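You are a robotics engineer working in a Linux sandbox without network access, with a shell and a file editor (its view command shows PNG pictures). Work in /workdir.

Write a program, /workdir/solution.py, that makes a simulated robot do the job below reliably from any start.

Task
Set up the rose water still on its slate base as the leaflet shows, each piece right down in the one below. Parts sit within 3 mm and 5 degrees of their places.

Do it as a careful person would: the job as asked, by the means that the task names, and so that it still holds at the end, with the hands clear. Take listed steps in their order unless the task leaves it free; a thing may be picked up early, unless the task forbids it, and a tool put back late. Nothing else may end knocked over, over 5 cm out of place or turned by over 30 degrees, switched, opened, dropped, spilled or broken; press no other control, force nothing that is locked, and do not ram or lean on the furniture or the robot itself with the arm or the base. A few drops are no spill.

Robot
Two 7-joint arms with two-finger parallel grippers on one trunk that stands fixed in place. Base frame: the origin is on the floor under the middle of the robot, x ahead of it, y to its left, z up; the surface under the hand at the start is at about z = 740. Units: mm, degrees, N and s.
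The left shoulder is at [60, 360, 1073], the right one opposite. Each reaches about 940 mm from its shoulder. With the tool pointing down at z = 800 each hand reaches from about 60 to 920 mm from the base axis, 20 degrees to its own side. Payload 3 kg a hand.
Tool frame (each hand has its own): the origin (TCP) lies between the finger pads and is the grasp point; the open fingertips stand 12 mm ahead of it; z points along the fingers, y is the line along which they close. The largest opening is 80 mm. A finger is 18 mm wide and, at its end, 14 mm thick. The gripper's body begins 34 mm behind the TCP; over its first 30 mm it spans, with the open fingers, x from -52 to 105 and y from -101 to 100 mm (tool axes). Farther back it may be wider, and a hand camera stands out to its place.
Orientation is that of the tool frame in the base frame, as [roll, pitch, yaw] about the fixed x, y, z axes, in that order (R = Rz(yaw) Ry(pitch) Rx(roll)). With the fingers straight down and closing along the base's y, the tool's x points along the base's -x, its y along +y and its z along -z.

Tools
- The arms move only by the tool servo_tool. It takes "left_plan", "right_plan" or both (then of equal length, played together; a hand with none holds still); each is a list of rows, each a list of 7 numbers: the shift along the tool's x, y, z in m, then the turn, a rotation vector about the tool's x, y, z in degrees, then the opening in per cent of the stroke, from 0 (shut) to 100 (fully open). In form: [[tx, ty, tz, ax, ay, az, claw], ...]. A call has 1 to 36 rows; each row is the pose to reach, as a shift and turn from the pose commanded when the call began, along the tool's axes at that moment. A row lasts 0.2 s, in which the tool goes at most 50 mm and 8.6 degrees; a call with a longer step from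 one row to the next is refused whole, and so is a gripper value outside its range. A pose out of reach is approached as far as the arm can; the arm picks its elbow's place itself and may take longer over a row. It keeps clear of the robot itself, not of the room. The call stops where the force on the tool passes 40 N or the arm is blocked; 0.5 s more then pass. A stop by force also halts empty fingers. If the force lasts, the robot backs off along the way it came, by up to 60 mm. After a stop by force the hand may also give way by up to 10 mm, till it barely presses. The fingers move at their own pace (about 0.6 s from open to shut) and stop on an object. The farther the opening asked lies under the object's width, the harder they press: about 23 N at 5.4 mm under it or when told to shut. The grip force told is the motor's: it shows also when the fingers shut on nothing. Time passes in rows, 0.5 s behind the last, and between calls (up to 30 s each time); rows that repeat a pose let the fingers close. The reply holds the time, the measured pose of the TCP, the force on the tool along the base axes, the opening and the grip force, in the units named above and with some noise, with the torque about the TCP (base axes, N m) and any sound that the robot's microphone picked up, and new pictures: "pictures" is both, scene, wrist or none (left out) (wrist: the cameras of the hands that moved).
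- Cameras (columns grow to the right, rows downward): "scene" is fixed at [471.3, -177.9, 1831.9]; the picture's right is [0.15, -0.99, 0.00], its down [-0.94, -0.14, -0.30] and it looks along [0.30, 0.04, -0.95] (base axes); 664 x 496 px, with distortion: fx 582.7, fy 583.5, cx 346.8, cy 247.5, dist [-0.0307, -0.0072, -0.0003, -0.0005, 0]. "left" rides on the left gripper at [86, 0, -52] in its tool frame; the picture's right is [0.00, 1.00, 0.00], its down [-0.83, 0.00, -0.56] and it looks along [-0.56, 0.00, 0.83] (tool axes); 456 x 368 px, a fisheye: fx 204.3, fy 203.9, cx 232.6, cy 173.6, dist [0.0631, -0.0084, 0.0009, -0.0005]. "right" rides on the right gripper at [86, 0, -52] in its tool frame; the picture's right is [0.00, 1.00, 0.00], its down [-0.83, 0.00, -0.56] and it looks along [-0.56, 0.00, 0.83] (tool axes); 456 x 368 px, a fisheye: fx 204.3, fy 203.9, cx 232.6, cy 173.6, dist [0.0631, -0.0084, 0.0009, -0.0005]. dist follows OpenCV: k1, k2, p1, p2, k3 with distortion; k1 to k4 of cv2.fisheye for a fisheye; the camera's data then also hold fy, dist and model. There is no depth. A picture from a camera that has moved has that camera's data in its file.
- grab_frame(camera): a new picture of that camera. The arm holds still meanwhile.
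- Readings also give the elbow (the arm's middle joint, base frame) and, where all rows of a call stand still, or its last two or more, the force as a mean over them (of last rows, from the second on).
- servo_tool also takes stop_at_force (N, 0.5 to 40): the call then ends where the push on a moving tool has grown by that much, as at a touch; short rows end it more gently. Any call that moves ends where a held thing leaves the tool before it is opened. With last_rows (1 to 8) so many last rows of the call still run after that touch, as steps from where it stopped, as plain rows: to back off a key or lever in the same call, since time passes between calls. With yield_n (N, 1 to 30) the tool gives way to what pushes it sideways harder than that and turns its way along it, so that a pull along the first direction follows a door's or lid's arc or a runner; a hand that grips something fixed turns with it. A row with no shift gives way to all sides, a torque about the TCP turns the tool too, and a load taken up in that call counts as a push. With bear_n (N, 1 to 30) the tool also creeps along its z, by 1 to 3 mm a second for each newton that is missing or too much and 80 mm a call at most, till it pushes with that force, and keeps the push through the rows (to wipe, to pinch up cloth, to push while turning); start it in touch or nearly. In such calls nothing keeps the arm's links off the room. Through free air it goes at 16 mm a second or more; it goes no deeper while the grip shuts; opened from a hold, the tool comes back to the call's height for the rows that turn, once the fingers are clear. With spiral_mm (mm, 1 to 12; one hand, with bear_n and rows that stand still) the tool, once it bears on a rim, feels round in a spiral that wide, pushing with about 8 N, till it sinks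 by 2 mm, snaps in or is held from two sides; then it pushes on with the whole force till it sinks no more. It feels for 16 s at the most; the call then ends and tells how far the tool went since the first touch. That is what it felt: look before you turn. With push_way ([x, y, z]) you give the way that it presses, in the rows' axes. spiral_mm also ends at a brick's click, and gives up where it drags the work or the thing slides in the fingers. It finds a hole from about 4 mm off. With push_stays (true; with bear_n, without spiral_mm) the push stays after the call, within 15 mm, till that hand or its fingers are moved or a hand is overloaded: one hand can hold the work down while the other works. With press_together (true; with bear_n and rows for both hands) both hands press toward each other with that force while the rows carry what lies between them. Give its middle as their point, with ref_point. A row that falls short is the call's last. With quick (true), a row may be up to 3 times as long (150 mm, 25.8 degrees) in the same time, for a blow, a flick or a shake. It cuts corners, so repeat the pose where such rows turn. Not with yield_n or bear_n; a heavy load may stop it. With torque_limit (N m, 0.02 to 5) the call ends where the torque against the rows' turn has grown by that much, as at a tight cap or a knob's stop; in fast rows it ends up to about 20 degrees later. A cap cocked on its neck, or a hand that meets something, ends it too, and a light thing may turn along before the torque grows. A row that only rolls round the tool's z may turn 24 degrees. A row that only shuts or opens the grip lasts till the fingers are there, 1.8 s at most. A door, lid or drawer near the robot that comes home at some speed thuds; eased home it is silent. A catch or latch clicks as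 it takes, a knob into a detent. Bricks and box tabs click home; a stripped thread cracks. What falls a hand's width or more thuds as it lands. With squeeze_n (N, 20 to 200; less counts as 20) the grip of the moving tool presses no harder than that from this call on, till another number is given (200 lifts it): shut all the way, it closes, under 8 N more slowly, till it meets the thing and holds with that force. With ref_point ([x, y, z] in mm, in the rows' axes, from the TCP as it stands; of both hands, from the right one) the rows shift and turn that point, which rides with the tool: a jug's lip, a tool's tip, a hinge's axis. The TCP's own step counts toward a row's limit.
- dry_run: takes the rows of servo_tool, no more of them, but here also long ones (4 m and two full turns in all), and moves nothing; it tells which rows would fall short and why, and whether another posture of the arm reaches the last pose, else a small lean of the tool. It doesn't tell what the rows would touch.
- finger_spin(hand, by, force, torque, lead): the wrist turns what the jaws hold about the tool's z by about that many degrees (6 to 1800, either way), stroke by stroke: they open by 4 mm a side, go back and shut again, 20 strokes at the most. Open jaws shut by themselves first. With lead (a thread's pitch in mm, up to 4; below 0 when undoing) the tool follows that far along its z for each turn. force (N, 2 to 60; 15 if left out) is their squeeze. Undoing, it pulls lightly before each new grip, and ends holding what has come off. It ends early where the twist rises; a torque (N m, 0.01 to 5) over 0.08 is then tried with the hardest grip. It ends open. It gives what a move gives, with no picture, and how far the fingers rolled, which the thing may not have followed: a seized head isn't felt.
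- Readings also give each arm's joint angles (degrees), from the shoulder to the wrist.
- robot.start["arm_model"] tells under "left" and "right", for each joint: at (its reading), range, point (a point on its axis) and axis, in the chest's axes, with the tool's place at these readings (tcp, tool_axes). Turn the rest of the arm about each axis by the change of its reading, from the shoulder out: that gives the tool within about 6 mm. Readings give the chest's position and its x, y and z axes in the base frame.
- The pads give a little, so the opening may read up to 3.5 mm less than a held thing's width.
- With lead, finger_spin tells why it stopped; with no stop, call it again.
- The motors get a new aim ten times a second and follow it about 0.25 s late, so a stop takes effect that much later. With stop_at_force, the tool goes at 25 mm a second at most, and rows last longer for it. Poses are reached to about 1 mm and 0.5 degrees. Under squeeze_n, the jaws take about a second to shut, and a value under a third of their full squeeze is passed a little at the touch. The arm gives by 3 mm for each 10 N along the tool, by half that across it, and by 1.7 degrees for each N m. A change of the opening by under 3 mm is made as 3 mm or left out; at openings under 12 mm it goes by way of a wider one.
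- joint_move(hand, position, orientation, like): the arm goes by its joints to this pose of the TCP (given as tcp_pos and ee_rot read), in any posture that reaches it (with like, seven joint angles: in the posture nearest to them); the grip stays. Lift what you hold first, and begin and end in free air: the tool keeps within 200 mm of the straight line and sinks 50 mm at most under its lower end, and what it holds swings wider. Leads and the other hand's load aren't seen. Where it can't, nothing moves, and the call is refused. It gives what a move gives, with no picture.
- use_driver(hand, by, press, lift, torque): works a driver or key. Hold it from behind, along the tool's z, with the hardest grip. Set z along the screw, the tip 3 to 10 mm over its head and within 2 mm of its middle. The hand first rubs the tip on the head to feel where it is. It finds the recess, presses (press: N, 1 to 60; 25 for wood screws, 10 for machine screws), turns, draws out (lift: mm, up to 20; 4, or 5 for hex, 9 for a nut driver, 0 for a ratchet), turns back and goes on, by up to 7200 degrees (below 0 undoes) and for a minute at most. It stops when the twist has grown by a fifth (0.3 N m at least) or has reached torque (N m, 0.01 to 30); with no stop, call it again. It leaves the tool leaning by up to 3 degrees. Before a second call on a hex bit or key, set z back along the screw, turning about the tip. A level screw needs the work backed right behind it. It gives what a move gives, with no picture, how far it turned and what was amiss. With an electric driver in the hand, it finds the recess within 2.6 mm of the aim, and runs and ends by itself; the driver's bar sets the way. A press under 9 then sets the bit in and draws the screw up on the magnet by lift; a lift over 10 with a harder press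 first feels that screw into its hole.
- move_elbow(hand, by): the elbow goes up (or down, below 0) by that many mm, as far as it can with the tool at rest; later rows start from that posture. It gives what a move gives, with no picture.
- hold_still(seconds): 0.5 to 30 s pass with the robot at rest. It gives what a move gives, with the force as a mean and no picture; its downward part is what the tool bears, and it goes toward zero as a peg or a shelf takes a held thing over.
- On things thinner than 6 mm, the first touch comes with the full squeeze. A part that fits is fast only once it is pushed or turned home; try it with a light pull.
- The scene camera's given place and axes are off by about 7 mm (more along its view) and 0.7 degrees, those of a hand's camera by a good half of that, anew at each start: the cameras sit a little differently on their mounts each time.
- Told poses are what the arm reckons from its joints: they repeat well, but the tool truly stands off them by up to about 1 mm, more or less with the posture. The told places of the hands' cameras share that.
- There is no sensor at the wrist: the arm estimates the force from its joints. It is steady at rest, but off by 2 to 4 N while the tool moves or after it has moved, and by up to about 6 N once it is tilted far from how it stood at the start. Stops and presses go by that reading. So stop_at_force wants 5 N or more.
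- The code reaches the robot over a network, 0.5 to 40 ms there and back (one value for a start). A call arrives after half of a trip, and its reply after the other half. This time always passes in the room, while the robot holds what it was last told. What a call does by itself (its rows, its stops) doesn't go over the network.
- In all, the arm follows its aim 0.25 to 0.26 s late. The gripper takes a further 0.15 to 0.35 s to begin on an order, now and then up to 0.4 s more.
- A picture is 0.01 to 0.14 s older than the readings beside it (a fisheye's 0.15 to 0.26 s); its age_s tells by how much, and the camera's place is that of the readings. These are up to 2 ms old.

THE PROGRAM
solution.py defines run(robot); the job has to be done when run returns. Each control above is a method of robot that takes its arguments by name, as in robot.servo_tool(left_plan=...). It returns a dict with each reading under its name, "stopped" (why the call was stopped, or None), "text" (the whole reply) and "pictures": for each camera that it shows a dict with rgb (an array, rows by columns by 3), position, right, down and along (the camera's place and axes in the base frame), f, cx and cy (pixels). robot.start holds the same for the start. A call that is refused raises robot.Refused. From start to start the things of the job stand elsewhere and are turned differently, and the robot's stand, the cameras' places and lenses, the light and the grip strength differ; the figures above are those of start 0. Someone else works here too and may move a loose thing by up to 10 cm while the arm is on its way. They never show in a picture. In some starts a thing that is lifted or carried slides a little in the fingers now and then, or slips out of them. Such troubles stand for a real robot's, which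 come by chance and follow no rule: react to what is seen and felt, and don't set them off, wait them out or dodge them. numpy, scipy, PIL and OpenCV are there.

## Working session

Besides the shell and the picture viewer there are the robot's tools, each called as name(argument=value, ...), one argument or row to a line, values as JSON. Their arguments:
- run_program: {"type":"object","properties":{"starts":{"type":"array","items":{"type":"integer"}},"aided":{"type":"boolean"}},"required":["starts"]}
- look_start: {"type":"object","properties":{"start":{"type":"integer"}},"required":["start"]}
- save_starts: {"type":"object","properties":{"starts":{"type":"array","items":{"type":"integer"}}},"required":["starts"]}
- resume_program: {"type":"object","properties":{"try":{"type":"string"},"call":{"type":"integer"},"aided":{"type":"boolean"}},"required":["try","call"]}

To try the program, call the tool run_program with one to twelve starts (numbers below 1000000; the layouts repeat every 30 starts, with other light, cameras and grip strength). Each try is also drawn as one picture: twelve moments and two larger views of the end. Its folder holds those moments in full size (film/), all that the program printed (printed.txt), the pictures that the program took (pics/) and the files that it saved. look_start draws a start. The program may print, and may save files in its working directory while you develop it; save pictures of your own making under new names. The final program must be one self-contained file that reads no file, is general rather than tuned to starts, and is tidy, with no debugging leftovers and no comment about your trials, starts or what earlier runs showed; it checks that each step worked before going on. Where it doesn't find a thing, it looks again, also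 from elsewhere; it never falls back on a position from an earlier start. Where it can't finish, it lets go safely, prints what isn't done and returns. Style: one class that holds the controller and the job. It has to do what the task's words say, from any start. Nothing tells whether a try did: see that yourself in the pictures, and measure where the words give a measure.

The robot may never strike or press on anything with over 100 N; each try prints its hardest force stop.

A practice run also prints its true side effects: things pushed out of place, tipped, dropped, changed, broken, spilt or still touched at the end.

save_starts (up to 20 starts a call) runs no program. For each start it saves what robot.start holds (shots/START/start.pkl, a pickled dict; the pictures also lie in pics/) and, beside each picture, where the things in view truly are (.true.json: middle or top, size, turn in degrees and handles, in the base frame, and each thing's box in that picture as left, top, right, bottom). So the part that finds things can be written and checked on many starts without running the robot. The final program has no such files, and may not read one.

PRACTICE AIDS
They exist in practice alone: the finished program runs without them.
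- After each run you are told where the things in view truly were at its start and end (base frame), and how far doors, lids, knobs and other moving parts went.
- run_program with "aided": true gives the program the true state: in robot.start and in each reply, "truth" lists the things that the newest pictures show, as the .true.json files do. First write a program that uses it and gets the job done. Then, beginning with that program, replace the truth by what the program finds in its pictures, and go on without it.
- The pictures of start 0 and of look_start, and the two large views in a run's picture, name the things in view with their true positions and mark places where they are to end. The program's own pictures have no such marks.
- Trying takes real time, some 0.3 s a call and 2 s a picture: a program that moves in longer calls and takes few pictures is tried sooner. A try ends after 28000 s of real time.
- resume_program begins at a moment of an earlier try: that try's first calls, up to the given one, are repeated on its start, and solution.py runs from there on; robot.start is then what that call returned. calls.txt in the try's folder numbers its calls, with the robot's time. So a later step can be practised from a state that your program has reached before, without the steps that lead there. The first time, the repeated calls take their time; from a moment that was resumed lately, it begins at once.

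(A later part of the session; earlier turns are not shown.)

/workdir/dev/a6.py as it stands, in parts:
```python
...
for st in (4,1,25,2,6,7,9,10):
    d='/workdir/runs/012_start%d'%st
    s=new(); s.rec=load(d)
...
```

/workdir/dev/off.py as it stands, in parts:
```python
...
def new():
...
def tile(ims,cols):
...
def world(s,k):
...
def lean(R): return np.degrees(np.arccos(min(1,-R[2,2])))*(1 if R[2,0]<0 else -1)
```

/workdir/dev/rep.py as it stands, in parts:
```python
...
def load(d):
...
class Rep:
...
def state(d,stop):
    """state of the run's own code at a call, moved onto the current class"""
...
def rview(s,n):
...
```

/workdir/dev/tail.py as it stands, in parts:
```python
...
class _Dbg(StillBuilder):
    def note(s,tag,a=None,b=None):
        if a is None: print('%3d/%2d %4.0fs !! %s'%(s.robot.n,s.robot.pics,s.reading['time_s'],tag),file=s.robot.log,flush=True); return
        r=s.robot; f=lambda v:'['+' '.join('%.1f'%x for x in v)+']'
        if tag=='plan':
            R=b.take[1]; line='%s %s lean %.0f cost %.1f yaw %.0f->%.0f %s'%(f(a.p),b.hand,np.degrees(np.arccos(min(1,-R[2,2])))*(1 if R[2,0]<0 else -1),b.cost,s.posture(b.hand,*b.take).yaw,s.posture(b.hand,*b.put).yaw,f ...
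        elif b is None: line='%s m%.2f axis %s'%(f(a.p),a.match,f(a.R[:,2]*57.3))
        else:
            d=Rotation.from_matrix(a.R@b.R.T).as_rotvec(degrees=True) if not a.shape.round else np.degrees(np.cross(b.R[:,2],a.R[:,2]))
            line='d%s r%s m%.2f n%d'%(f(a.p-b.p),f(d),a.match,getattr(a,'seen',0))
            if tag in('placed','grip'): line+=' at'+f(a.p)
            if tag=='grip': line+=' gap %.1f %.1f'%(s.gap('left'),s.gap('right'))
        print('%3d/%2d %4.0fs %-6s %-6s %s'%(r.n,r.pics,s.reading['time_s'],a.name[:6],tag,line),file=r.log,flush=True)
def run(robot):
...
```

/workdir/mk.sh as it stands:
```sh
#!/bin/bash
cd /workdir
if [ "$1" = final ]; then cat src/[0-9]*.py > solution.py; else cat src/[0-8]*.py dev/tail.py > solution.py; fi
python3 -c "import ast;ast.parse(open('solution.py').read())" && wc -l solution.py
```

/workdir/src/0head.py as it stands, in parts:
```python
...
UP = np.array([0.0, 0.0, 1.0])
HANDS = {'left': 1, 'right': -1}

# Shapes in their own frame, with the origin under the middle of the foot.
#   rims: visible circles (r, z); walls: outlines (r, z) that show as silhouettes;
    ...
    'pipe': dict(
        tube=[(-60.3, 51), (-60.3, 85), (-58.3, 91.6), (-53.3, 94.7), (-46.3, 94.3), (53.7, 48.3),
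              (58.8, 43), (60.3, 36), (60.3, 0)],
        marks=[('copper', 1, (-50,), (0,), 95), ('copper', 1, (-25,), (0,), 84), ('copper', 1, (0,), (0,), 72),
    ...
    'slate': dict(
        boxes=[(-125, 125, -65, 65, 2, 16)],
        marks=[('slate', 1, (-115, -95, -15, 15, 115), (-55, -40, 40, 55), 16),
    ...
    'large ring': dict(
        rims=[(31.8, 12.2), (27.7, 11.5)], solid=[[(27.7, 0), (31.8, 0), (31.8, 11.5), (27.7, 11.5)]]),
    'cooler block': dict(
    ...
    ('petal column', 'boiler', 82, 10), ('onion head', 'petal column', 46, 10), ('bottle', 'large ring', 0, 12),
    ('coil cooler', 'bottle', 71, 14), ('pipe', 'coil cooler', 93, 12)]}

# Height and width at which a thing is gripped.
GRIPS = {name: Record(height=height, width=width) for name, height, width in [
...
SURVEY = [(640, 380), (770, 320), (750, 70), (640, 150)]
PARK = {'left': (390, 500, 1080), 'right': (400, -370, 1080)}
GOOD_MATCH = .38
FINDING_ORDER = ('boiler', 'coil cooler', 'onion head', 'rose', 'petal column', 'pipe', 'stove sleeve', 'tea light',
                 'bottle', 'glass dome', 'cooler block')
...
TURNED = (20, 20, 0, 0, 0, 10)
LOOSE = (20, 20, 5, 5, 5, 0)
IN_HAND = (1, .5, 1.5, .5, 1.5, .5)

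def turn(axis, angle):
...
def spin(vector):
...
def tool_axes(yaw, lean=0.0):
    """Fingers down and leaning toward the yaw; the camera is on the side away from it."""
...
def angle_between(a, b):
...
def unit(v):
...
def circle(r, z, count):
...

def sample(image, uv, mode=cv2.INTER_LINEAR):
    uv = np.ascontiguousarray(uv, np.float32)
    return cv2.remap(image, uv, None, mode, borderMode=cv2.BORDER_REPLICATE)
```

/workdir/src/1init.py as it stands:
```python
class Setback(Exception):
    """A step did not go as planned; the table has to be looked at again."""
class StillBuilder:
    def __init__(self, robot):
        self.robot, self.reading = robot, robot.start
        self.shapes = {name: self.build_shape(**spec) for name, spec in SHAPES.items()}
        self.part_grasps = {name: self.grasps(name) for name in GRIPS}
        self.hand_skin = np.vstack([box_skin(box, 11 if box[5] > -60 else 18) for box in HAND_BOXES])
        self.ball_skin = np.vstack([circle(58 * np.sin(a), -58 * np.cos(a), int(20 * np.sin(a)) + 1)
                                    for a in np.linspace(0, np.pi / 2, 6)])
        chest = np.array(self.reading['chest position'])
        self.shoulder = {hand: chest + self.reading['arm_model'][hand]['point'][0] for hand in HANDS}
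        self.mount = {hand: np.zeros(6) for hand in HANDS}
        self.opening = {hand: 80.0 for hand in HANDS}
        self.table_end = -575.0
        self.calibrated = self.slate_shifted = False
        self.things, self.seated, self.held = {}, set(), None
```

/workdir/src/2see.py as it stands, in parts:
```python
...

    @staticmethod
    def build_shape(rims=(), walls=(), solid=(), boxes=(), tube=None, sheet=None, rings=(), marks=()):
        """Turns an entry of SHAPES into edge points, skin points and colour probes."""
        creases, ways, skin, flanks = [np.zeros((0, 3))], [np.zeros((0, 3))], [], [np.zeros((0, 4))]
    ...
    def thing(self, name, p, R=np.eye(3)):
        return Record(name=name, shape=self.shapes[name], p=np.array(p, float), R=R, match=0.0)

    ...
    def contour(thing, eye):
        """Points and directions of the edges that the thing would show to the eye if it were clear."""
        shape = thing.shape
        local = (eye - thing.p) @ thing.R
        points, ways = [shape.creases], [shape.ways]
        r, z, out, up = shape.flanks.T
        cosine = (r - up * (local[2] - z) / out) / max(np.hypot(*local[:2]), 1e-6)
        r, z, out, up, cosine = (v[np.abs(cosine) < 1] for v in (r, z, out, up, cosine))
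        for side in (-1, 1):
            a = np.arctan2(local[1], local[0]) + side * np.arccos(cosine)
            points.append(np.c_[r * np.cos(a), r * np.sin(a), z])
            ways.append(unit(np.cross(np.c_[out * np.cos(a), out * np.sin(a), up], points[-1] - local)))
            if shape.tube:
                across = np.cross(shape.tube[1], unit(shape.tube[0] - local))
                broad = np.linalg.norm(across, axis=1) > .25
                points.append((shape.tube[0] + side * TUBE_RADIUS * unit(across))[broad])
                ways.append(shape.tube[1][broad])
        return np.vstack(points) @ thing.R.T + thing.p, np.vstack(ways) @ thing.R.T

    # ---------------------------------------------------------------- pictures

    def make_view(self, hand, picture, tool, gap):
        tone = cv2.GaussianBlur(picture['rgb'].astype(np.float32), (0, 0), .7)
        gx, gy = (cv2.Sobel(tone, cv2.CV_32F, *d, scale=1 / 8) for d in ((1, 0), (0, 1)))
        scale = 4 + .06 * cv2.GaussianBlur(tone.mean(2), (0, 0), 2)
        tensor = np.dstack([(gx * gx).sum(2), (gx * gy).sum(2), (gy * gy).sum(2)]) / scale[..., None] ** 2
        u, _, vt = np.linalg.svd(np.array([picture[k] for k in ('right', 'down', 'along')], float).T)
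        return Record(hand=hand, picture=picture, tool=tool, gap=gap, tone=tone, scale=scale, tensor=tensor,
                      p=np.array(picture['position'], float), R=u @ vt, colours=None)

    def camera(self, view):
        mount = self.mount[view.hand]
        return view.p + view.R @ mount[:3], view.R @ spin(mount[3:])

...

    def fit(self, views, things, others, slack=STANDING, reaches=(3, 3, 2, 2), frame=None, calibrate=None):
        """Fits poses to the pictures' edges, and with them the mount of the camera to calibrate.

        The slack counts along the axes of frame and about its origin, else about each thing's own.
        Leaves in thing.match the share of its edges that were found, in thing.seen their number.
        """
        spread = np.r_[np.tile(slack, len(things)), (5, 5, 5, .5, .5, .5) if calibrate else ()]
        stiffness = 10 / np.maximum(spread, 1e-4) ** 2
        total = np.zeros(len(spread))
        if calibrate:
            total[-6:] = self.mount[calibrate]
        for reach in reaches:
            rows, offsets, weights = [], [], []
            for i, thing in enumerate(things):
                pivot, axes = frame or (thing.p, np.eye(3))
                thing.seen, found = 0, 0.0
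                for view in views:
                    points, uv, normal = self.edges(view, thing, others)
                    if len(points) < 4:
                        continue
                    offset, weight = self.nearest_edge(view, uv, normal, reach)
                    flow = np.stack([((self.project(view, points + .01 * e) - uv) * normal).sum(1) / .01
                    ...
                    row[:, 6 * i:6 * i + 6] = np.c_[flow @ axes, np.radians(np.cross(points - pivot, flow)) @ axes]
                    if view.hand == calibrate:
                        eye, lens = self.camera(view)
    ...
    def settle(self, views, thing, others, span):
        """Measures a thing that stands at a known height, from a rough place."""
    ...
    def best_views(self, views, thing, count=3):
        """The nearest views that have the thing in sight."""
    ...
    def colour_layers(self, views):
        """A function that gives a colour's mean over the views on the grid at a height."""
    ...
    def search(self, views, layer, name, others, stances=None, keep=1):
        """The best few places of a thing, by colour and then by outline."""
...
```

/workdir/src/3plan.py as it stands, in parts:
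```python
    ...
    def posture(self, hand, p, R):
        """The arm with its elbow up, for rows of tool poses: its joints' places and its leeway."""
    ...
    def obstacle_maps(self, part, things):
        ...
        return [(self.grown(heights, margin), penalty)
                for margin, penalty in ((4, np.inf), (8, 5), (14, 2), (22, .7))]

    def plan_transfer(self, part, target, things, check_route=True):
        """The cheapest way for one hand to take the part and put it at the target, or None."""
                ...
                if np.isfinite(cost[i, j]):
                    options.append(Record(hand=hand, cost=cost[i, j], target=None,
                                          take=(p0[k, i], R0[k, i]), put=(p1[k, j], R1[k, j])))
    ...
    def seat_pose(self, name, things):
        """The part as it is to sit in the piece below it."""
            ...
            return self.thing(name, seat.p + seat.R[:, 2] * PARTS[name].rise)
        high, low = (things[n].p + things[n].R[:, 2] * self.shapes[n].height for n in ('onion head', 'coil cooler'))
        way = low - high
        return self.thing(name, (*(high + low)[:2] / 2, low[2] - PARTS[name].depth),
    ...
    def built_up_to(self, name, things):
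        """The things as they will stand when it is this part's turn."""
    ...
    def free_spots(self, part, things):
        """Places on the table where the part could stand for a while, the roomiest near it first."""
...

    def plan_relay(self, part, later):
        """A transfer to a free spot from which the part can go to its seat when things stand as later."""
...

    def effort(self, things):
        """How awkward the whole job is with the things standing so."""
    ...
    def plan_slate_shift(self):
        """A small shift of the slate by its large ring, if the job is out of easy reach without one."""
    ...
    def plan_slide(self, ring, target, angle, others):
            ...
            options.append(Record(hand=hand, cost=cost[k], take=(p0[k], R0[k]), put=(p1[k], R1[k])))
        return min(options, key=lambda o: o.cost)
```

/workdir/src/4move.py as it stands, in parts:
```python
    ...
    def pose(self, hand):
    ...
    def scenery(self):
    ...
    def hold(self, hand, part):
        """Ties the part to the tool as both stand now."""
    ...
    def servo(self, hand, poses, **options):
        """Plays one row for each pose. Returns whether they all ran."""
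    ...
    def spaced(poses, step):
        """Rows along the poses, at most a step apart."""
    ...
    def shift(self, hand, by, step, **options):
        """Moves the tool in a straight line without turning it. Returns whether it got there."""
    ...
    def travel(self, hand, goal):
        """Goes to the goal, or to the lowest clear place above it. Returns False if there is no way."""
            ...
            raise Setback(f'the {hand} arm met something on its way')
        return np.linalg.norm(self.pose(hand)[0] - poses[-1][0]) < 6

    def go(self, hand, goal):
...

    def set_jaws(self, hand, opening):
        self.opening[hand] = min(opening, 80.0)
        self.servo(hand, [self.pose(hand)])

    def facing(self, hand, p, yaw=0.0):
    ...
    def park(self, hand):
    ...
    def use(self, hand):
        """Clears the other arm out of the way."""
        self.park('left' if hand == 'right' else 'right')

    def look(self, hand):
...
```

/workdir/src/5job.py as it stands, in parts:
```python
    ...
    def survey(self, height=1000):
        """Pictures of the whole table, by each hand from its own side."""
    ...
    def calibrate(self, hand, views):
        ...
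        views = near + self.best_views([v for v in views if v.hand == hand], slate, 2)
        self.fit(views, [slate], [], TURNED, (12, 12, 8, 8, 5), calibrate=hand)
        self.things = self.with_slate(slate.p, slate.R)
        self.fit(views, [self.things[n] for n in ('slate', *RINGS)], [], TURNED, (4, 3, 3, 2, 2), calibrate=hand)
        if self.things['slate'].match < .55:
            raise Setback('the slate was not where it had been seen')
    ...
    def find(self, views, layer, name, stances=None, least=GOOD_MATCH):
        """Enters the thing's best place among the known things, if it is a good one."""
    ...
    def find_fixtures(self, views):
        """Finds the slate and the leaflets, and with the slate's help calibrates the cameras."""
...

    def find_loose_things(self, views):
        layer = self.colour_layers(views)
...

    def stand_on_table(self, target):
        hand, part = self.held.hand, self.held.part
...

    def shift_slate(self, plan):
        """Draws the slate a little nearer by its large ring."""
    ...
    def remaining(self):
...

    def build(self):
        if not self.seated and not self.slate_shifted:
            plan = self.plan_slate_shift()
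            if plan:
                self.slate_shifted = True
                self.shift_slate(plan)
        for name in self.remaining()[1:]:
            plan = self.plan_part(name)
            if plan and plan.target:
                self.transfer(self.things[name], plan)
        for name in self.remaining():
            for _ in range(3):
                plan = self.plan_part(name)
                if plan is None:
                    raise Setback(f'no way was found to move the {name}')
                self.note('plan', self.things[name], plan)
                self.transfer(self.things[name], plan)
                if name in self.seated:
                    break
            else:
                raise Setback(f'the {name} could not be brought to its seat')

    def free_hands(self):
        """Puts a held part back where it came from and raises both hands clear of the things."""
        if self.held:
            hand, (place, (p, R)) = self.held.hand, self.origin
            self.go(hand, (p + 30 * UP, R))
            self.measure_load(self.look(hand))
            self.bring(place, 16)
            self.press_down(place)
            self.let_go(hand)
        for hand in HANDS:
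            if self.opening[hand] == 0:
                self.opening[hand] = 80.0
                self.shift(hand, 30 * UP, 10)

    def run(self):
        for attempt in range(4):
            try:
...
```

```bash
cd /workdir; cat > dev/ed.py <<'E'
def sub(f,a,b):
    f='/workdir/'+f; s=open(f).read(); assert s.count(a)==1,(f,a,s.count(a)); open(f,'w').write(s.replace(a,b))
def cut(f,a,b,new):
    """replace from marker a up to (not including) marker b"""
    f='/workdir/'+f; s=open(f).read(); assert s.count(a)==1,(f,a,s.count(a)); i=s.index(a); j=s.index(b,i+1) if b else len(s); open(f,'w').write(s[:i]+new+s[j:])
H,I,S,P,M,J=['src/%s.py'%n for n in ('0head','1init','2see','3plan','4move','5job')]
E
cd dev; python3 - <<'E'
from ed import *
sub(H,"tube=[(-60.3, 51), (-60.3, 85)","tube=[(-60.3, 54), (-60.3, 85)")
sub(H,"(60.3, 36), (60.3, 0)]","(60.3, 36), (60.3, 3)]")
sub(H,"boxes=[(-125, 125, -65, 65, 2, 16)]","boxes=[(-124.6, 124.6, -64.6, 64.6, 2, 16)]")
sub(H,"rims=[(31.8, 12.2), (27.7, 11.5)], solid=[[(27.7, 0), (31.8, 0), (31.8, 11.5), (27.7, 11.5)]]","rims=[(31.8, 11.8), (27.7, 11.1)], solid=[[(27.7, 0), (31.8, 0), (31.8, 11.1), (27.7, 11.1)]]")
sub(H,"('coil cooler', 'bottle', 71, 14), ('pipe', 'coil cooler', 93, 12)","('coil cooler', 'bottle', 68.7, 14), ('pipe', 'coil cooler', 91.5, 13.5)")
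cut(H,"# Height and width at which","RINGS =",'''# Height and width at which a thing is gripped, and the hardest squeeze for it in N.
GRIPS = {name: Record(height=height, width=width, squeeze=squeeze) for name, height, width, squeeze in [
    ('tea light', 18.5, 38, 20), ('stove sleeve', 30, 58, 30), ('boiler', 86, 59, 35), ('petal column', 50, 59, 30),
    ('onion head', 59, 17, 30), ('bottle', 54, 54, 30), ('coil cooler', 87, 54, 30), ('pipe', 69, 8, 45),
    ('large ring', 14.5, 63, 45)]}
''')
sub(H,"PARK = {'left': (390, 500, 1080), 'right': (400, -370, 1080)}","PARK = {'left': (430, 510, 1090), 'right': (450, -370, 1090)}")
sub(H,"IN_HAND = (1, .5, 1.5, .5, 1.5, .5)","IN_HAND = (1, .5, 10, .5, 1, .5)")
cut(S,"            if shape.tube:\n                across","        return np.vstack(points) @ thing.R.T",'''        if shape.tube:
            centres, tangents = shape.tube[0] - local, shape.tube[1]
            across = unit(np.cross(tangents, centres))
            normals = np.vstack([c * across + s * np.cross(unit(centres), across) for c, s, _ in circle(1, 0, 16)])
            rays = np.tile(centres, (16, 1)) + TUBE_RADIUS * normals
            outer = ((centres ** 2).sum(1) - (unit(rays) @ centres.T) ** 2).min(1) > (TUBE_RADIUS - .1) ** 2
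            points.append(rays[outer] + local)
            ways.append(unit(np.cross(normals, rays))[outer])
''')
E
cat > a7.py <<'E'
from rep import *
import re
def logs(d): return [(int(m[1]),m[2].strip(),m[3],m[4]) for m in (re.match(r' *(\d+)/ *\d+ +\d+s (.{6}) (\w+) +(.*)',l) for l in open(d+'/log.txt')) if m]
for st in (1,25,7,10):
    d='/workdir/runs/012_start%d'%st
    s=new(); s.rec=load(d); W=world(s,st)
    s.mount={h:np.array(m) for h,m in eval(open(d+'/log.txt').read().strip().split('\n')[-1].split(' ',2)[2]).items()}
    views=[rview(s,n) for n in range(1,32) if s.rec[n][0]=='grab_frame']
    for h in HANDS:
        S=[s.thing(t.name,t.p,t.R) for n,t in W.items() if n in RINGS or n=='slate']; m=s.mount[h].copy()
        s.fit([v for v in views if v.hand==h],S,[],TURNED,(3,2,2,2),calibrate=h); print(h,s.mount[h]-m)
    t=W['pipe']; T=s.thing('pipe',t.p,t.R); O=[W['pipe rest']]
    s.settle(s.best_views(views,t),T,O,6); print(st,'survey',(T.p-t.p)@t.R,T.match)
    for n,nm,tag,_ in logs(d):
        if nm!='pipe' or tag not in('hover','grip','load') or (st==1 and 166<n<229 or n>245): continue
        v=rview(s,n); p,R=v.tool
        if tag=='load':
            out=[]
            for drop in (0,5,10,15):
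                u=s.thing('pipe',p+R@hp-drop*UP,R@hR); s.fit([v],[u],[],IN_HAND,(5,3,2,2),frame=v.tool)
                out.append('%s r%.1f m%.2f'%(((u.p-p-R@hp)@(R@hR)).round(1),angle_between(u.R,R@hR),u.match))
            print('   load',n,*out)
        else:
            s.settle([v],T,O,6 if tag=='hover' else 3); print('  ',tag,n,(T.p-t.p)@t.R,round(T.match,2),T.seen,'camside',np.sign(R[:,0]@t.R[:,0]))
            hp,hR=(T.p-p)@R,R.T@T.R
E
python3 a7.py
```

```text
left [ 0.52 -0.65  0.82 -0.09 -0.13 -0.  ]
right [ 0.1  -0.49  0.81 -0.05 -0.02  0.02]
1 survey [-1.21  1.06  0.  ] 0.7873955518408822
   hover 148 [-1.99 -0.19  0.  ] 0.73 175 camside 1.0
   grip 151 [-0.1  -0.31  0.  ] 0.8 110 camside 1.0
   load 156 [-0.2  0.  -0.6] r0.1 m0.61 [-0.4  0.1 -2.4] r0.2 m0.60 [-0.7  0.2 -5. ] r0.5 m0.58 [ -0.9   0.5 -15.5] r0.4 m0.46
   load 160 [ 0.1  0.7 -2.7] r0.3 m0.65 [ 0.   0.6 -4.3] r0.4 m0.64 [ -0.2   1.1 -14.6] r0.3 m0.47 [  0.8   0.8 -22.3] r0.3 m0.30
   load 165 [ 0.   0.1 -1.1] r0.1 m0.60 [-0.1  0.  -2.7] r0.2 m0.59 [-0.1  0.  -6.4] r0.2 m0.49 [ -0.4   0.1 -14.2] r0.2 m0.42
   hover 230 [-4.97  1.91  0.  ] 0.75 176 camside 1.0
   grip 233 [-6.09  3.09  0.  ] 0.64 83 camside 1.0
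   load 238 [ 0.2 -0.7  5.3] r0.1 m0.51 [ 0.3 -0.6  2. ] r0.1 m0.49 [  0.2   0.1 -10.2] r0.1 m0.37 [ -0.3   0.4 -20.9] r0.1 m0.39
   load 243 [ 0.  -0.8  6.1] r0.2 m0.46 [ 0.2 -0.8  2.1] r0.1 m0.45 [ 0.3 -0.3 -7.7] r0.1 m0.43 [ -0.3   0.1 -16.5] r0.2 m0.40
left [ 1.05  0.79  0.69  0.24 -0.2  -0.27]
right [-0.25 -0.65  0.65 -0.1   0.08 -0.03]
25 survey [-0.34  0.07  0.  ] 0.814702639189714
   hover 153 [0.09 0.01 0.  ] 0.77 148 camside 1.0
   grip 156 [-1.26 -0.5   0.  ] 0.65 81 camside 1.0
   load 163 [-0.1 -0.7  3.9] r0.0 m0.65 [ 0.2 -0.4 -0.6] r0.2 m0.36 [ -0.4   0.2 -11.1] r0.2 m0.39 [ -0.5   0.2 -13.1] r0.3 m0.38
left [ 0.32 -0.43  0.81 -0.05 -0.08  0.03]
right [-0.19 -0.1   0.79  0.03  0.05  0.  ]
7 survey [-1.45  0.33  0.  ] 0.7446510634550491
   hover 151 [-0.53 -1.02  0.  ] 0.72 143 camside 1.0
   grip 154 [ 0.31 -2.38  0.  ] 0.64 82 camside 1.0
   load 159 [ 0.2 -0.3  2.5] r0.2 m0.76 [-0.2  0.3 -5.5] r0.0 m0.38 [  0.2   0.  -10.8] r0.1 m0.34 [  0.2   0.2 -16.2] r0.1 m0.30
left [-0.   -0.39  0.81 -0.05 -0.01  0.09]
right [-0.65  0.2   0.72  0.09  0.14  0.08]
10 survey [-0.78  2.34 -0.  ] 0.7744590754885883
   hover 201 [-1.84  0.58 -0.  ] 0.82 162 camside 1.0
   grip 204 [-1.22 -0.08  0.  ] 0.68 80 camside 1.0
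   load 209 [-0.2 -0.5 -1.4] r0.1 m0.63 [-0.6 -0.7 -6.9] r0.2 m0.53 [ -0.4  -0.6 -13.7] r0.1 m0.47 [  0.    0.6 -14. ] r0.1 m0.57
```

```bash
cd /workdir/dev; python3 - <<'E'
from ed import *
# per-view mounts
sub(S,"p=np.array(picture['position'], float), R=u @ vt, colours=None)","p=np.array(picture['position'], float), R=u @ vt, mount=self.mount[hand], colours=None)")
sub(S,'''    def camera(self, view):
        mount = self.mount[view.hand]
        return view.p + view.R @ mount[:3], view.R @ spin(mount[3:])''','''    @staticmethod
    def camera(view):
        return view.p + view.R @ view.mount[:3], view.R @ spin(view.mount[3:])''')
cut(S,"    def fit(self","        for reach in reaches:",'''    def fit(self, views, things, others, slack=STANDING, reaches=(3, 3, 2, 2), frame=None, mount=None):
        """Fits poses to the pictures' edges, and with them a camera's mount if one is given.

        The slack counts along the axes of frame and about its origin, else about each thing's own.
        Leaves in thing.match the share of its edges that were found, in thing.seen their number.
        """
        spread = np.r_[np.tile(slack, len(things)), () if mount is None else MOUNT]
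        stiffness = 10 / np.maximum(spread, 1e-4) ** 2
        total = np.zeros(len(spread))
''')
sub(S,"if view.hand == calibrate:","if view.mount is mount:")
sub(S,'''            if calibrate:
                self.mount[calibrate] = total[-6:].copy()
''','''            if mount is not None:
                mount += change[-6:]
''')
sub(H,"LOOSE = (20, 20, 5, 5, 5, 0)","FIXED = (0, 0, 0, 0, 0, 0)\nLOOSE = (20, 20, 10, 5, 5, 2)\nMOUNT = (5, 5, 5, .5, .5, .5)")
sub(H,"IN_HAND = (1, .5, 10, .5, 1, .5)","IN_HAND = (2, .5, 3, .5, 1.5, .5)")
sub(S,"R=R, match=0.0)","R=R, match=0.0, seen=0)")
sub(S,'''    @staticmethod
    def centre(thing):''','''    def copy(self, thing):
        return self.thing(thing.name, thing.p, thing.R)

    @staticmethod
    def centre(thing):''')

# planning
sub(P,"for margin, penalty in ((4, np.inf), (8, 5), (14, 2), (22, .7))]","for margin, penalty in ((2, np.inf), (4, 20), (8, 5), (14, 2), (22, .7))]")
sub(P,"options.append(Record(hand=hand, cost=cost[i, j], target=None,","options.append(Record(hand=hand, cost=cost[i, j], part=part, target=None,")
cut(P,"    def plan_relay(self","    def effort(self",'''    def plan_relay(self, part, later, avoid=()):
        """A transfer to a free spot from which the part can go to its seat when things stand as later."""
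        now, target, best = list(self.things.values()), self.seat_pose(part.name, later), None
        later = list(later.values())
        spots = [spot for spot in self.free_spots(part, now + later)
                 if all(np.linalg.norm((spot - p)[:2]) > 170 for p in avoid)]
        for spot in spots[:24]:
            stand = self.thing(part.name, spot)
            second = self.plan_transfer(stand, target, later)
            first = second and self.plan_transfer(part, stand, now)
            if first:
                first.target = stand
                first.cost += second.cost + np.linalg.norm(spot - part.p) / 200 + RELAY_COST
                best = first if best is None or first.cost < best.cost else best
        return best

    def plan_part(self, name):
        """The next transfer for a part: to its seat, or to a better place to take it from."""
        part, later = self.things[name], self.built_up_to(name, self.things)
        direct = self.plan_transfer(part, self.seat_pose(name, later), list(later.values()))
        if name == 'pipe' or (direct and direct.cost < 2 * RELAY_COST):
            return direct
        return cheapest([direct, self.plan_relay(part, later)])

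    def plan_clearing(self, name):
        """A transfer that takes a later part out of this one's way."""
        part, target, plans = self.things[name], self.seat_pose(name, self.things), []
        for other in (self.things[n] for n in self.remaining() if n not in (name, 'pipe')):
            if min(np.linalg.norm((other.p - t.p)[:2]) for t in (part, target)) < 190:
                freed = self.plan_transfer(part, target, [t for t in self.things.values() if t is not other])
                plan = freed and self.plan_relay(other, self.built_up_to(other.name, self.things), (part.p, target.p))
                if plan:
                    plan.cost += freed.cost
                    plans.append(plan)
        return cheapest(plans)

    def plan_next(self, name):
        """The transfer that best brings on the part whose turn it is."""
        plan = self.plan_part(name)
        return plan if plan and plan.cost < 3 * RELAY_COST else cheapest([plan, self.plan_clearing(name)])

''')
sub(H,"def sample(image",'''def cheapest(plans):
    return min(filter(None, plans), key=lambda plan: plan.cost, default=None)


def sample(image''')
sub(P,"return min(options, key=lambda o: o.cost)","return cheapest(options)")

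# moving
sub(M,'''        return np.linalg.norm(self.pose(hand)[0] - poses[-1][0]) < 6
''','''        arrived = np.linalg.norm(self.pose(hand)[0] - poses[-1][0]) < 6
        if arrived and not carrying:
            self.straighten(hand)
        return arrived

    def straighten(self, hand):
        """Brings the elbow back over the arm's line where it has wandered; the tool stays in place."""
        joints, (p, R) = self.reading[hand + '_joint angles'], self.pose(hand)
        if abs(joints[2]) > 15 + self.posture(hand, p, R).sideways:
            way = p - HAND_LENGTH * R[:, 2] - self.shoulder[hand]
            like = [np.degrees(np.arctan2(way[1], way[0])), joints[1], 0, joints[3], 0, *joints[5:]]
            try:
                self.reading = self.robot.joint_move(hand=hand, position=p.tolist(), like=list(map(float, like)),
                                                     orientation=self.reading[hand + '_ee_rot'])
            except self.robot.Refused:
                self.reading = self.robot.move_elbow(hand=hand, by=60)
''')
sub(M,'''    def set_jaws(self, hand, opening):
        self.opening[hand] = min(opening, 80.0)
        self.servo(hand, [self.pose(hand)])
''','''    def set_jaws(self, hand, opening, **options):
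        self.opening[hand] = min(opening, 80.0)
        self.servo(hand, [self.pose(hand)], **options)
''')
sub(M,"self.park('left' if hand == 'right' else 'right')","self.park(OTHER_HAND[hand])")
sub(H,"HANDS = {'left': 1, 'right': -1}\n","HANDS = {'left': 1, 'right': -1}\nOTHER_HAND = {'left': 'right', 'right': 'left'}\n")
sub(I,"        self.things, self.seated, self.held = {}, set(), None\n","        self.things, self.seated, self.pressed_home = {}, set(), []\n        self.held = self.origin = None\n")

sub(J,"(12, 12, 8, 8, 5), calibrate=hand)","(12, 12, 8, 8, 5), mount=self.mount[hand])")
sub(J,"TURNED, (4, 3, 3, 2, 2), calibrate=hand)","TURNED, (4, 3, 3, 2, 2),\n                 mount=self.mount[hand])")
cut(J,"    def find_loose_things(self","    def stand_on_table(self",'''    def still_there(self, views, name, least=SURE_MATCH):
        """Tells whether a known thing shows where it stood."""
        if name not in self.things:
            return False
        trial = self.copy(self.things[name])
        self.settle(self.best_views(views, trial), trial, [t for t in self.things.values() if t.name != name], 4)
        self.note('there', trial, self.things[name])
        return trial.match > least

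    def check_still(self, views, layer):
        """Follows the slate if it was moved, and strikes off the seated parts that are gone."""
        before = self.things['slate']
        if not self.still_there(views, 'slate'):
            stances = [(TABLE, turn('z', a) @ before.R) for a in range(-80, 81, 5)]
            for slate in self.search(views, layer, 'slate', [], stances):
                if slate.match > GOOD_MATCH:
                    swing = slate.R @ before.R.T
                    for thing in [self.things[name] for name in (*RINGS, *self.seated)]:
                        thing.p, thing.R = slate.p + swing @ (thing.p - before.p), swing @ thing.R
                    self.things['slate'] = slate
        for stack in STACKS:
            for name in (name for name in reversed(stack) if name in self.seated):
                if self.still_there(views, name, least_match(name)):
                    break
                self.seated.remove(name)

    def find_at_seat(self, views, name):
        """Looks for a part that stands in its seat, or askew on it."""
        if not all(seat in RINGS or seat in self.seated for seat in seats_of(name)):
            return False
        target, others = self.seat_pose(name, self.things), [t for t in self.things.values() if t.name != name]
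        trials = [self.thing(name, target.p + share * PARTS[name].depth * UP, target.R) for share in (0, .5, 1)]
        for trial in trials:
            self.fit(self.best_views(views, trial, 4), [trial], others, LOOSE, (5, 4, 3, 2, 2))
        part = max(trials, key=lambda t: t.match)
        self.note('atseat', part, target)
        if part.match > SURE_MATCH:
            self.things[name] = target if self.agree(part, target, 3, 3) else part
        return part.match > SURE_MATCH

    def find_block(self, views, layer):
        cooler = self.things.get('coil cooler')
        if not cooler or abs(cooler.p[2] - TABLE - COOLER_IN_BLOCK) > 1:
            return self.find(views, layer, 'cooler block')
        trials = [self.thing('cooler block', (*cooler.p[:2], TABLE), turn('z', a)) for a in range(0, 90, 10)]
        for trial in trials:
            self.fit(self.best_views(views, trial), [trial], [cooler], (1, 1, 0, 0, 0, 10))
        self.things['cooler block'] = max(trials, key=lambda t: t.match)
        return self.things['cooler block']

    def find_loose_things(self, views, layer):
        """Finds all that is neither seated nor still where it stood."""
        lost = {name: self.things.get(name) for name in FINDING_ORDER
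                if name not in self.seated and not self.still_there(views, name)}
        self.things = {name: thing for name, thing in self.things.items() if name not in lost}
        for name, before in lost.items():
            if name == 'cooler block':
                found = self.find_block(views, layer)
            elif name in self.pressed_home and self.find_at_seat(views, name):
                continue
            else:
                found = self.find(views, layer, name, least=.2 if name == 'rose' else GOOD_MATCH)
            if found and name == 'pipe':
                self.things['pipe rest'] = self.thing('pipe rest', found.p - PIPE_IN_REST * UP, found.R)
            if before and not found and name not in PARTS:
                self.things[name] = before
            if found:
                self.note('found', found)

    def take_stock(self, attempt):
        """Looks over the table and finds everything on it."""
        views = self.survey(1000 - 45 * (attempt % 3))
        if not self.calibrated:
            views = self.find_fixtures(views)
            self.calibrated = True
        layer = self.colour_layers(views)
        self.check_still(views, layer)
        self.find_loose_things(views, layer)
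        missing = [name for name in PARTS if name not in self.things]
        if missing:
            raise Setback('not found: ' + ', '.join(missing))

    # ---------------------------------------------------------------- handling

    def agree(self, thing, other, distance, tilt):
        """Tells whether two poses of a thing lie within so many mm and degrees."""
        return (np.linalg.norm(self.centre(thing) - self.centre(other)) < distance
                and thing.R[:, 2] @ other.R[:, 2] > np.cos(np.radians(tilt)))

    def take(self, hand, part, tool):
        """Grips the part with the tool pose planned for it, after a look from just above."""
        grip, planned = GRIPS[part.name], self.copy(part)
        self.use(hand)
        self.opening[hand] = min(80.0, grip.width + FINGER_PLAY)
        self.go(hand, tool)
        self.settle([self.look(hand)], part, self.scenery(), 8)
        self.note('hover', part, planned)
        if part.match < GOOD_MATCH:
            part.p, part.R = planned.p, planned.R
            raise Setback(f'the {part.name} is not where it was')
        swing = part.R @ planned.R.T
        p, R = part.p + swing @ (tool[0] - planned.p), swing @ tool[1]
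        above = np.r_[p[:2], self.pose(hand)[0][2]]
        rows = self.spaced([self.pose(hand), (above, R)], 8) + self.spaced([(above, R), (p, R)], 4)
        if not self.servo(hand, rows, stop_at_force=8) and np.linalg.norm(self.pose(hand)[0] - p) > 2:
            if not self.shift(hand, p - self.pose(hand)[0], 1.5, stop_at_force=8):
                self.shift(hand, 60 * UP, 10)
                raise Setback(f'the hand met something on its way down to the {part.name}')
        self.set_jaws(hand, 0, squeeze_n=grip.squeeze)
        planned = self.copy(part)
        self.settle([self.look(hand)], part, self.scenery(), 3)
        self.note('grip', part, planned)
        if abs(self.gap(hand) - grip.width + 1) > 4:
            self.set_jaws(hand, grip.width + FINGER_PLAY + 6)
            self.shift(hand, 60 * UP, 10)
            raise Setback(f'the fingers did not close on the {part.name}')
        self.hold(hand, part)
        self.origin = self.copy(part), self.pose(hand)

    def let_go(self, hand):
        width, self.held = self.gap(hand), None
        self.set_jaws(hand, width + FINGER_PLAY + 1)
        self.shift(hand, 50 * UP, 10)

    def measure_load(self, views):
        """Measures how the part sits in the fingers now; it may have slid down or tipped in them."""
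        hand, part = self.held.hand, self.held.part
        (p, R), best = self.pose(hand), None
        for tilt in (0, 7, -7, 15, -15, 25, -25):
            swing = spin(tilt * R[:, 1])
            for drop in range(0, 22, 3):
                trial = self.thing(part.name, p + swing @ (part.p - p) - drop * UP, swing @ part.R)
                self.fit(views, [trial], [], IN_HAND, (5, 3, 2, 2), frame=(p, R))
                trial.cost = .002 * drop + .004 * abs(tilt) - trial.match
                best = cheapest([best, trial])
            if best.match > least_match(part.name) + .07:
                break
        self.note('load', best, part)
        if best.match > least_match(part.name):
            part.p, part.R = best.p, best.R
            self.hold(hand, part)

    def measure_seat(self, name, views):
        """Measures the piece, or for the pipe the two pieces, that the part goes into."""
        for seat in (self.things[n] for n in seats_of(name)):
            trial = self.copy(seat)
            self.settle(views, trial, [t for t in self.things.values() if t is not seat], 4)
            self.note('seat', trial, seat)
            if trial.match < least_match(seat.name):
                raise Setback(f'the {seat.name} is not where it was')
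            seat.p = trial.p

    def post_watcher(self, hand, thing):
        """Sets the hand where its camera sees the thing's flat side."""
        middle, way = self.centre(thing), self.centre(thing) - self.shoulder[hand]
        yaws = [np.degrees(np.arctan2(way[1], way[0])) - HANDS[hand] * a for a in (0, 20, 40)]
        for yaw in sorted(yaws, key=lambda a: max(.6, abs(turn('z', a)[:, 0] @ thing.R[:, 0]))):
            self.opening[hand] = 80.0
            if self.travel(hand, (middle - 290 * turn('z', yaw)[:, 0] + 50 * UP, tool_axes(yaw, 24))):
                return
        raise Setback(f'the {hand} hand found no place to watch from')

    def watch(self, hand):
        """A picture by the watching hand, lined up with the parts of the still as they were measured."""
        view, still = self.look(hand), [self.things[name] for name in PARTS if name in self.seated]
        view.mount = view.mount.copy()
        self.fit([view], still[2:], still, FIXED, (4, 3, 2, 2), mount=view.mount)
        self.note('watch %s' % (view.mount - self.mount[hand]).round(1))
        return view

    def tool_for(self, target, lift):
        """The tool pose that holds the load in line with the target, so far above it."""
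        part, (p, R) = self.held.part, self.pose(self.held.hand)
        if part.shape.round:
            swing = np.degrees(np.cross(part.R[:, 2], target.R[:, 2]))
        else:
            swing = Rotation.from_matrix(target.R @ part.R.T).as_rotvec(degrees=True)
        swing = spin(swing * (np.linalg.norm(swing) > .5))
        return target.p + lift * UP + swing @ (p - part.p), swing @ R

    def bring(self, target, lift):
        hand = self.held.hand
        goal = self.tool_for(target, lift)
        over = np.r_[goal[0][:2], max(goal[0][2], self.pose(hand)[0][2])], goal[1]
        self.servo(hand, self.spaced([self.pose(hand), over], 8) + self.spaced([over, goal], 4), stop_at_force=8)

    def press_down(self, target, force=6):
        """Lowers the load till it bears on something. Returns how far it then stands above the target."""
        part = self.held.part
        self.shift(self.held.hand, target.p - 6 * UP - part.p, 1, stop_at_force=force)
        return part.p[2] - target.p[2]

    def insert(self, hand, part, tool):
        """Carries the held part to its seat and sets it right down in it."""
        name, depth, side_views = part.name, PARTS[part.name].depth, []
        for side in (1, -1):
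            if self.travel(hand, (tool[0] + side * 62 * tool[1][:, 1] * (1, 1, 0) + (depth + 30) * UP, tool[1])):
                side_views.append(self.look(hand))
        self.go(hand, (tool[0] + (depth + 24) * UP, tool[1]))
        if name == 'pipe':
            self.post_watcher(OTHER_HAND[hand], part)
        for nudge in NUDGES:
            views = [self.look(hand)]
            if name == 'pipe':
                self.measure_seat(name, side_views + views)
                self.measure_load(views + [self.watch(OTHER_HAND[hand])])
            else:
                self.measure_load(views)
                self.measure_seat(name, side_views + views)
            target = self.seat_pose(name, self.things)
            target.p[:2] += nudge
            self.bring(target, depth + 5)
            short = self.press_down(target)
            self.note('press', part, target)
            if 1.5 < short and abs(short - depth) > 2:
                short = self.press_down(target, 10)
                self.note('press2', part, target)
            if short < -4:
                raise Setback(f'the {name} met no seat')
            if short < min(3.5, depth / 2):
                self.pressed_home.append(name)
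                return
            self.shift(hand, max(8, depth + 14 - short) * UP, 4)
        raise Setback(f'the {name} did not go into its seat')

    def sits_right(self, part, hand):
        """Tells whether a part that was let go stands upright where it was pressed home."""
        views = [self.look(hand)] + ([self.watch(OTHER_HAND[hand])] if part.name == 'pipe' else [])
        target, trial = self.seat_pose(part.name, self.things), self.copy(part)
        self.fit(views, [trial], [t for t in self.scenery() if t is not part], LOOSE, (6, 4, 3, 2, 2))
        self.note('placed', trial, target)
        ray = unit(self.centre(target) - views[-1].p)
        trial.p -= ray * np.clip((self.centre(trial) - self.centre(target)) @ ray, -4, 4)
        part.p, part.R = np.r_[part.p[:2], target.p[2]], target.R
        doubt = 1 + .5 * (self.pressed_home.count(part.name) - 1)
        return trial.match > least_match(part.name) and self.agree(trial, target, 3.5 * doubt, 4.5 * doubt)

    def transfer(self, plan):
        """Takes a part and puts it in its seat or, if the plan has a target, on the table there."""
        hand, part = plan.hand, plan.part
        self.note('plan', part, plan)
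        self.take(hand, part, plan.take)
        self.shift(hand, 16 * UP, 4)
        if plan.target:
            self.go(hand, (plan.put[0] + 30 * UP, plan.put[1]))
            self.set_down(plan.target)
            return
        self.insert(hand, part, plan.put)
        self.let_go(hand)
        if not self.sits_right(part, hand):
            del self.things[part.name]
            raise Setback(f'the {part.name} does not sit right')
        self.seated.add(part.name)

''')
cut(J,"    def stand_on_table(self","    def shift_slate(self",'''    def set_down(self, place):
        """Stands the held part at a place close below it."""
        hand, part = self.held.hand, self.held.part
        if part.shape.round:
            self.measure_load([self.look(hand)])
        self.bring(place, 16)
        if self.press_down(place) > 3:
            self.press_down(place, 10)
        self.let_go(hand)
        part.p[2], part.R = place.p[2], place.R

''')
cut(J,"    def build(self","    def run(self",'''    def build(self):
        if not self.seated and not self.slate_shifted:
            plan = self.plan_slate_shift()
            if plan:
                self.slate_shifted = True
                self.shift_slate(plan)
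        for name in self.remaining()[1:]:
            plan = self.plan_part(name)
            if plan and plan.target:
                self.transfer(plan)
        for name in self.remaining():
            for _ in range(4):
                plan = self.plan_next(name)
                if plan is None:
                    raise Setback(f'no way was found to move the {name}')
                self.transfer(plan)
                if name in self.seated:
                    break
            else:
                raise Setback(f'the {name} could not be brought to its seat')

    def free_hands(self):
        """Puts a held part back where it came from, and opens fingers that have lost theirs."""
        if self.held:
            place, (p, R) = self.origin
            if self.held.part.name == 'pipe':
                self.use(self.held.hand)
            self.go(self.held.hand, (p + 40 * UP, R))
            self.set_down(place)
        for hand in HANDS:
            if self.opening[hand] == 0:
                self.shift(hand, 30 * UP, 10)
                self.opening[hand] = 80.0

''')
sub(J,"for attempt in range(4):","for attempt in range(5):")
sub(H,"GOOD_MATCH = .38\n","GOOD_MATCH, SURE_MATCH = .38, .47\n")
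sub(H,"\n# Height and width at which","STACKS = (tuple(PARTS)[:5], tuple(PARTS)[5:])\n\n# Height and width at which")
sub(H,"def cheapest(plans):",'''def seats_of(name):
    return ('onion head', 'coil cooler') if name == 'pipe' else (PARTS[name].seat,)


def least_match(name):
    """The share of a part's edges that must show; those of the black sleeve are faint on the slate."""
    return .25 if name == 'stove sleeve' else GOOD_MATCH


def cheapest(plans):''')
sub(P,"for n in ('onion head', 'coil cooler'))\n        way","for n in seats_of(name))\n        way")
sub('dev/tail.py',"line='%s %s lean","line='%s %s lean")
sub('dev/tail.py',"if tag=='grip': line+=' gap %.1f %.1f'%(s.gap('left'),s.gap('right'))","if tag=='grip': line+=' gap %.1f %.1f F %.0f %.0f'%(s.gap('left'),s.gap('right'),s.reading['left_gripper_force'],s.reading['right_gripper_force'])\n            if tag.startswith('press') and not s.reading['stopped']: line+=' NOSTOP'")
sub('dev/tail.py',"        r=s.robot; f=","        if tag=='plan' and not hasattr(s,'_w'): s._w=1; _pk.dump(({k:(t.name,t.p,t.R) for k,t in s.things.items()},s.table_end),open('world.pkl','wb'))\n        r=s.robot; f=")
E
cd ..; ./mk.sh; python3 -m pyflakes solution.py 2>/dev/null | head; cat > dev/a8.py <<'E'
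from rep import *
r=Rep('/workdir/runs/012_start4',31); s=StillBuilder(r)
s.straighten=lambda h:None
s.take_stock(0)
t=time.time(); p=s.plan_next('tea light'); print(p.part.name,p.cost,p.hand,lean(p.take[1]),p.target and p.target.p,time.time()-t)
p=s.plan_part('tea light'); print(p and (p.cost,lean(p.take[1]),p.target and p.target.p))
print({n:len(g) for n,g in s.part_grasps.items()})
E
cd dev; python3 a8.py
```

```text
1412 solution.py
diverged at 3 grab_frame servo_toolTraceback (most recent call last):
  File "/workdir/dev/a8.py", line 4, in <module>
    s.take_stock(0)
    ~~~~~~~~~~~~^^^
  File "<string>", line 1117, in take_stock
  File "<string>", line 999, in survey
  File "<string>", line 987, in use
  File "<string>", line 983, in park
  File "<string>", line 965, in go
  File "<string>", line 945, in travel
  File "<string>", line 905, in servo
  File "/workdir/dev/rep.py", line 16, in call
    if nm!=name: print('diverged at',s.n,nm,name); raise Stop()
                                                   ^^^^^^^^^^^^
rep.Stop
```

```bash
cd /workdir/dev; cat > a8.py <<'E'
from rep import *
s=state('/workdir/runs/012_start4',31)
t=time.time(); p=s.plan_next('tea light'); print(p.part.name,p.cost,p.hand,lean(p.take[1]),p.target and p.target.p,time.time()-t)
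p=s.plan_part('tea light'); print(p and (p.cost,lean(p.take[1]),p.target and p.target.p))
print({n:len(g) for n,g in s.part_grasps.items()})
E
python3 a8.py; cat > sm.py <<'E'
# brief summary of run logs: sm.py prefix [starts]
import sys,glob,re,numpy as np
for d in sorted(glob.glob('/workdir/runs/%s_start*'%sys.argv[1]),key=lambda d:int(d.split('start')[1])):
    st=d.split('start')[1]
    if len(sys.argv)>2 and st not in sys.argv[2:]: continue
    print('==',st)
    for l in open(d+'/log.txt'):
        l=l.rstrip(); m=re.match(r' *\d+/ *\d+ +\d+s (.{6}) (\w+) +d\[(.*?)\] r\[(.*?)\] m(\S+)',l)
        show='!!' in l and 'watch' not in l or 'call' in l
        if m:
            tag=m[2]; D=np.array(m[3].split(),float); R=np.array(m[4].split(),float); q=float(m[5])
            show=(q<.45 and 'stove' not in m[1] and tag!='there') or q<.3 and tag!='there'
            if tag=='load': show|=np.linalg.norm(D)>2.5 or np.linalg.norm(R)>2
            if tag=='press': show|=abs(D[2])>1.8 or 'NOSTOP' in l
            if tag in('press2','atseat'): show=True
            if tag in('hover','grip','seat','placed'): show|=np.linalg.norm(D)>3.5 or np.linalg.norm(R)>3
        m=re.search(r'plan .* cost (\S+) yaw \S+ (.*)',l)
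        if m: show=float(m[1])>6 or bool(m[2].strip())
        if show: print(l[:150])
E
```

```text
Setback: no way was found to move the tea light.
petal column 16.60742207581078 left -18.00000000338832 [840. 380. 740.] 32.4333758354187
(np.float64(37.036385674433504), np.float64(23.999999999578648), None)
{'tea light': 14, 'stove sleeve': 14, 'boiler': 14, 'petal column': 14, 'onion head': 14, 'bottle': 14, 'coil cooler': 14, 'pipe': 132, 'large ring': 14}
```

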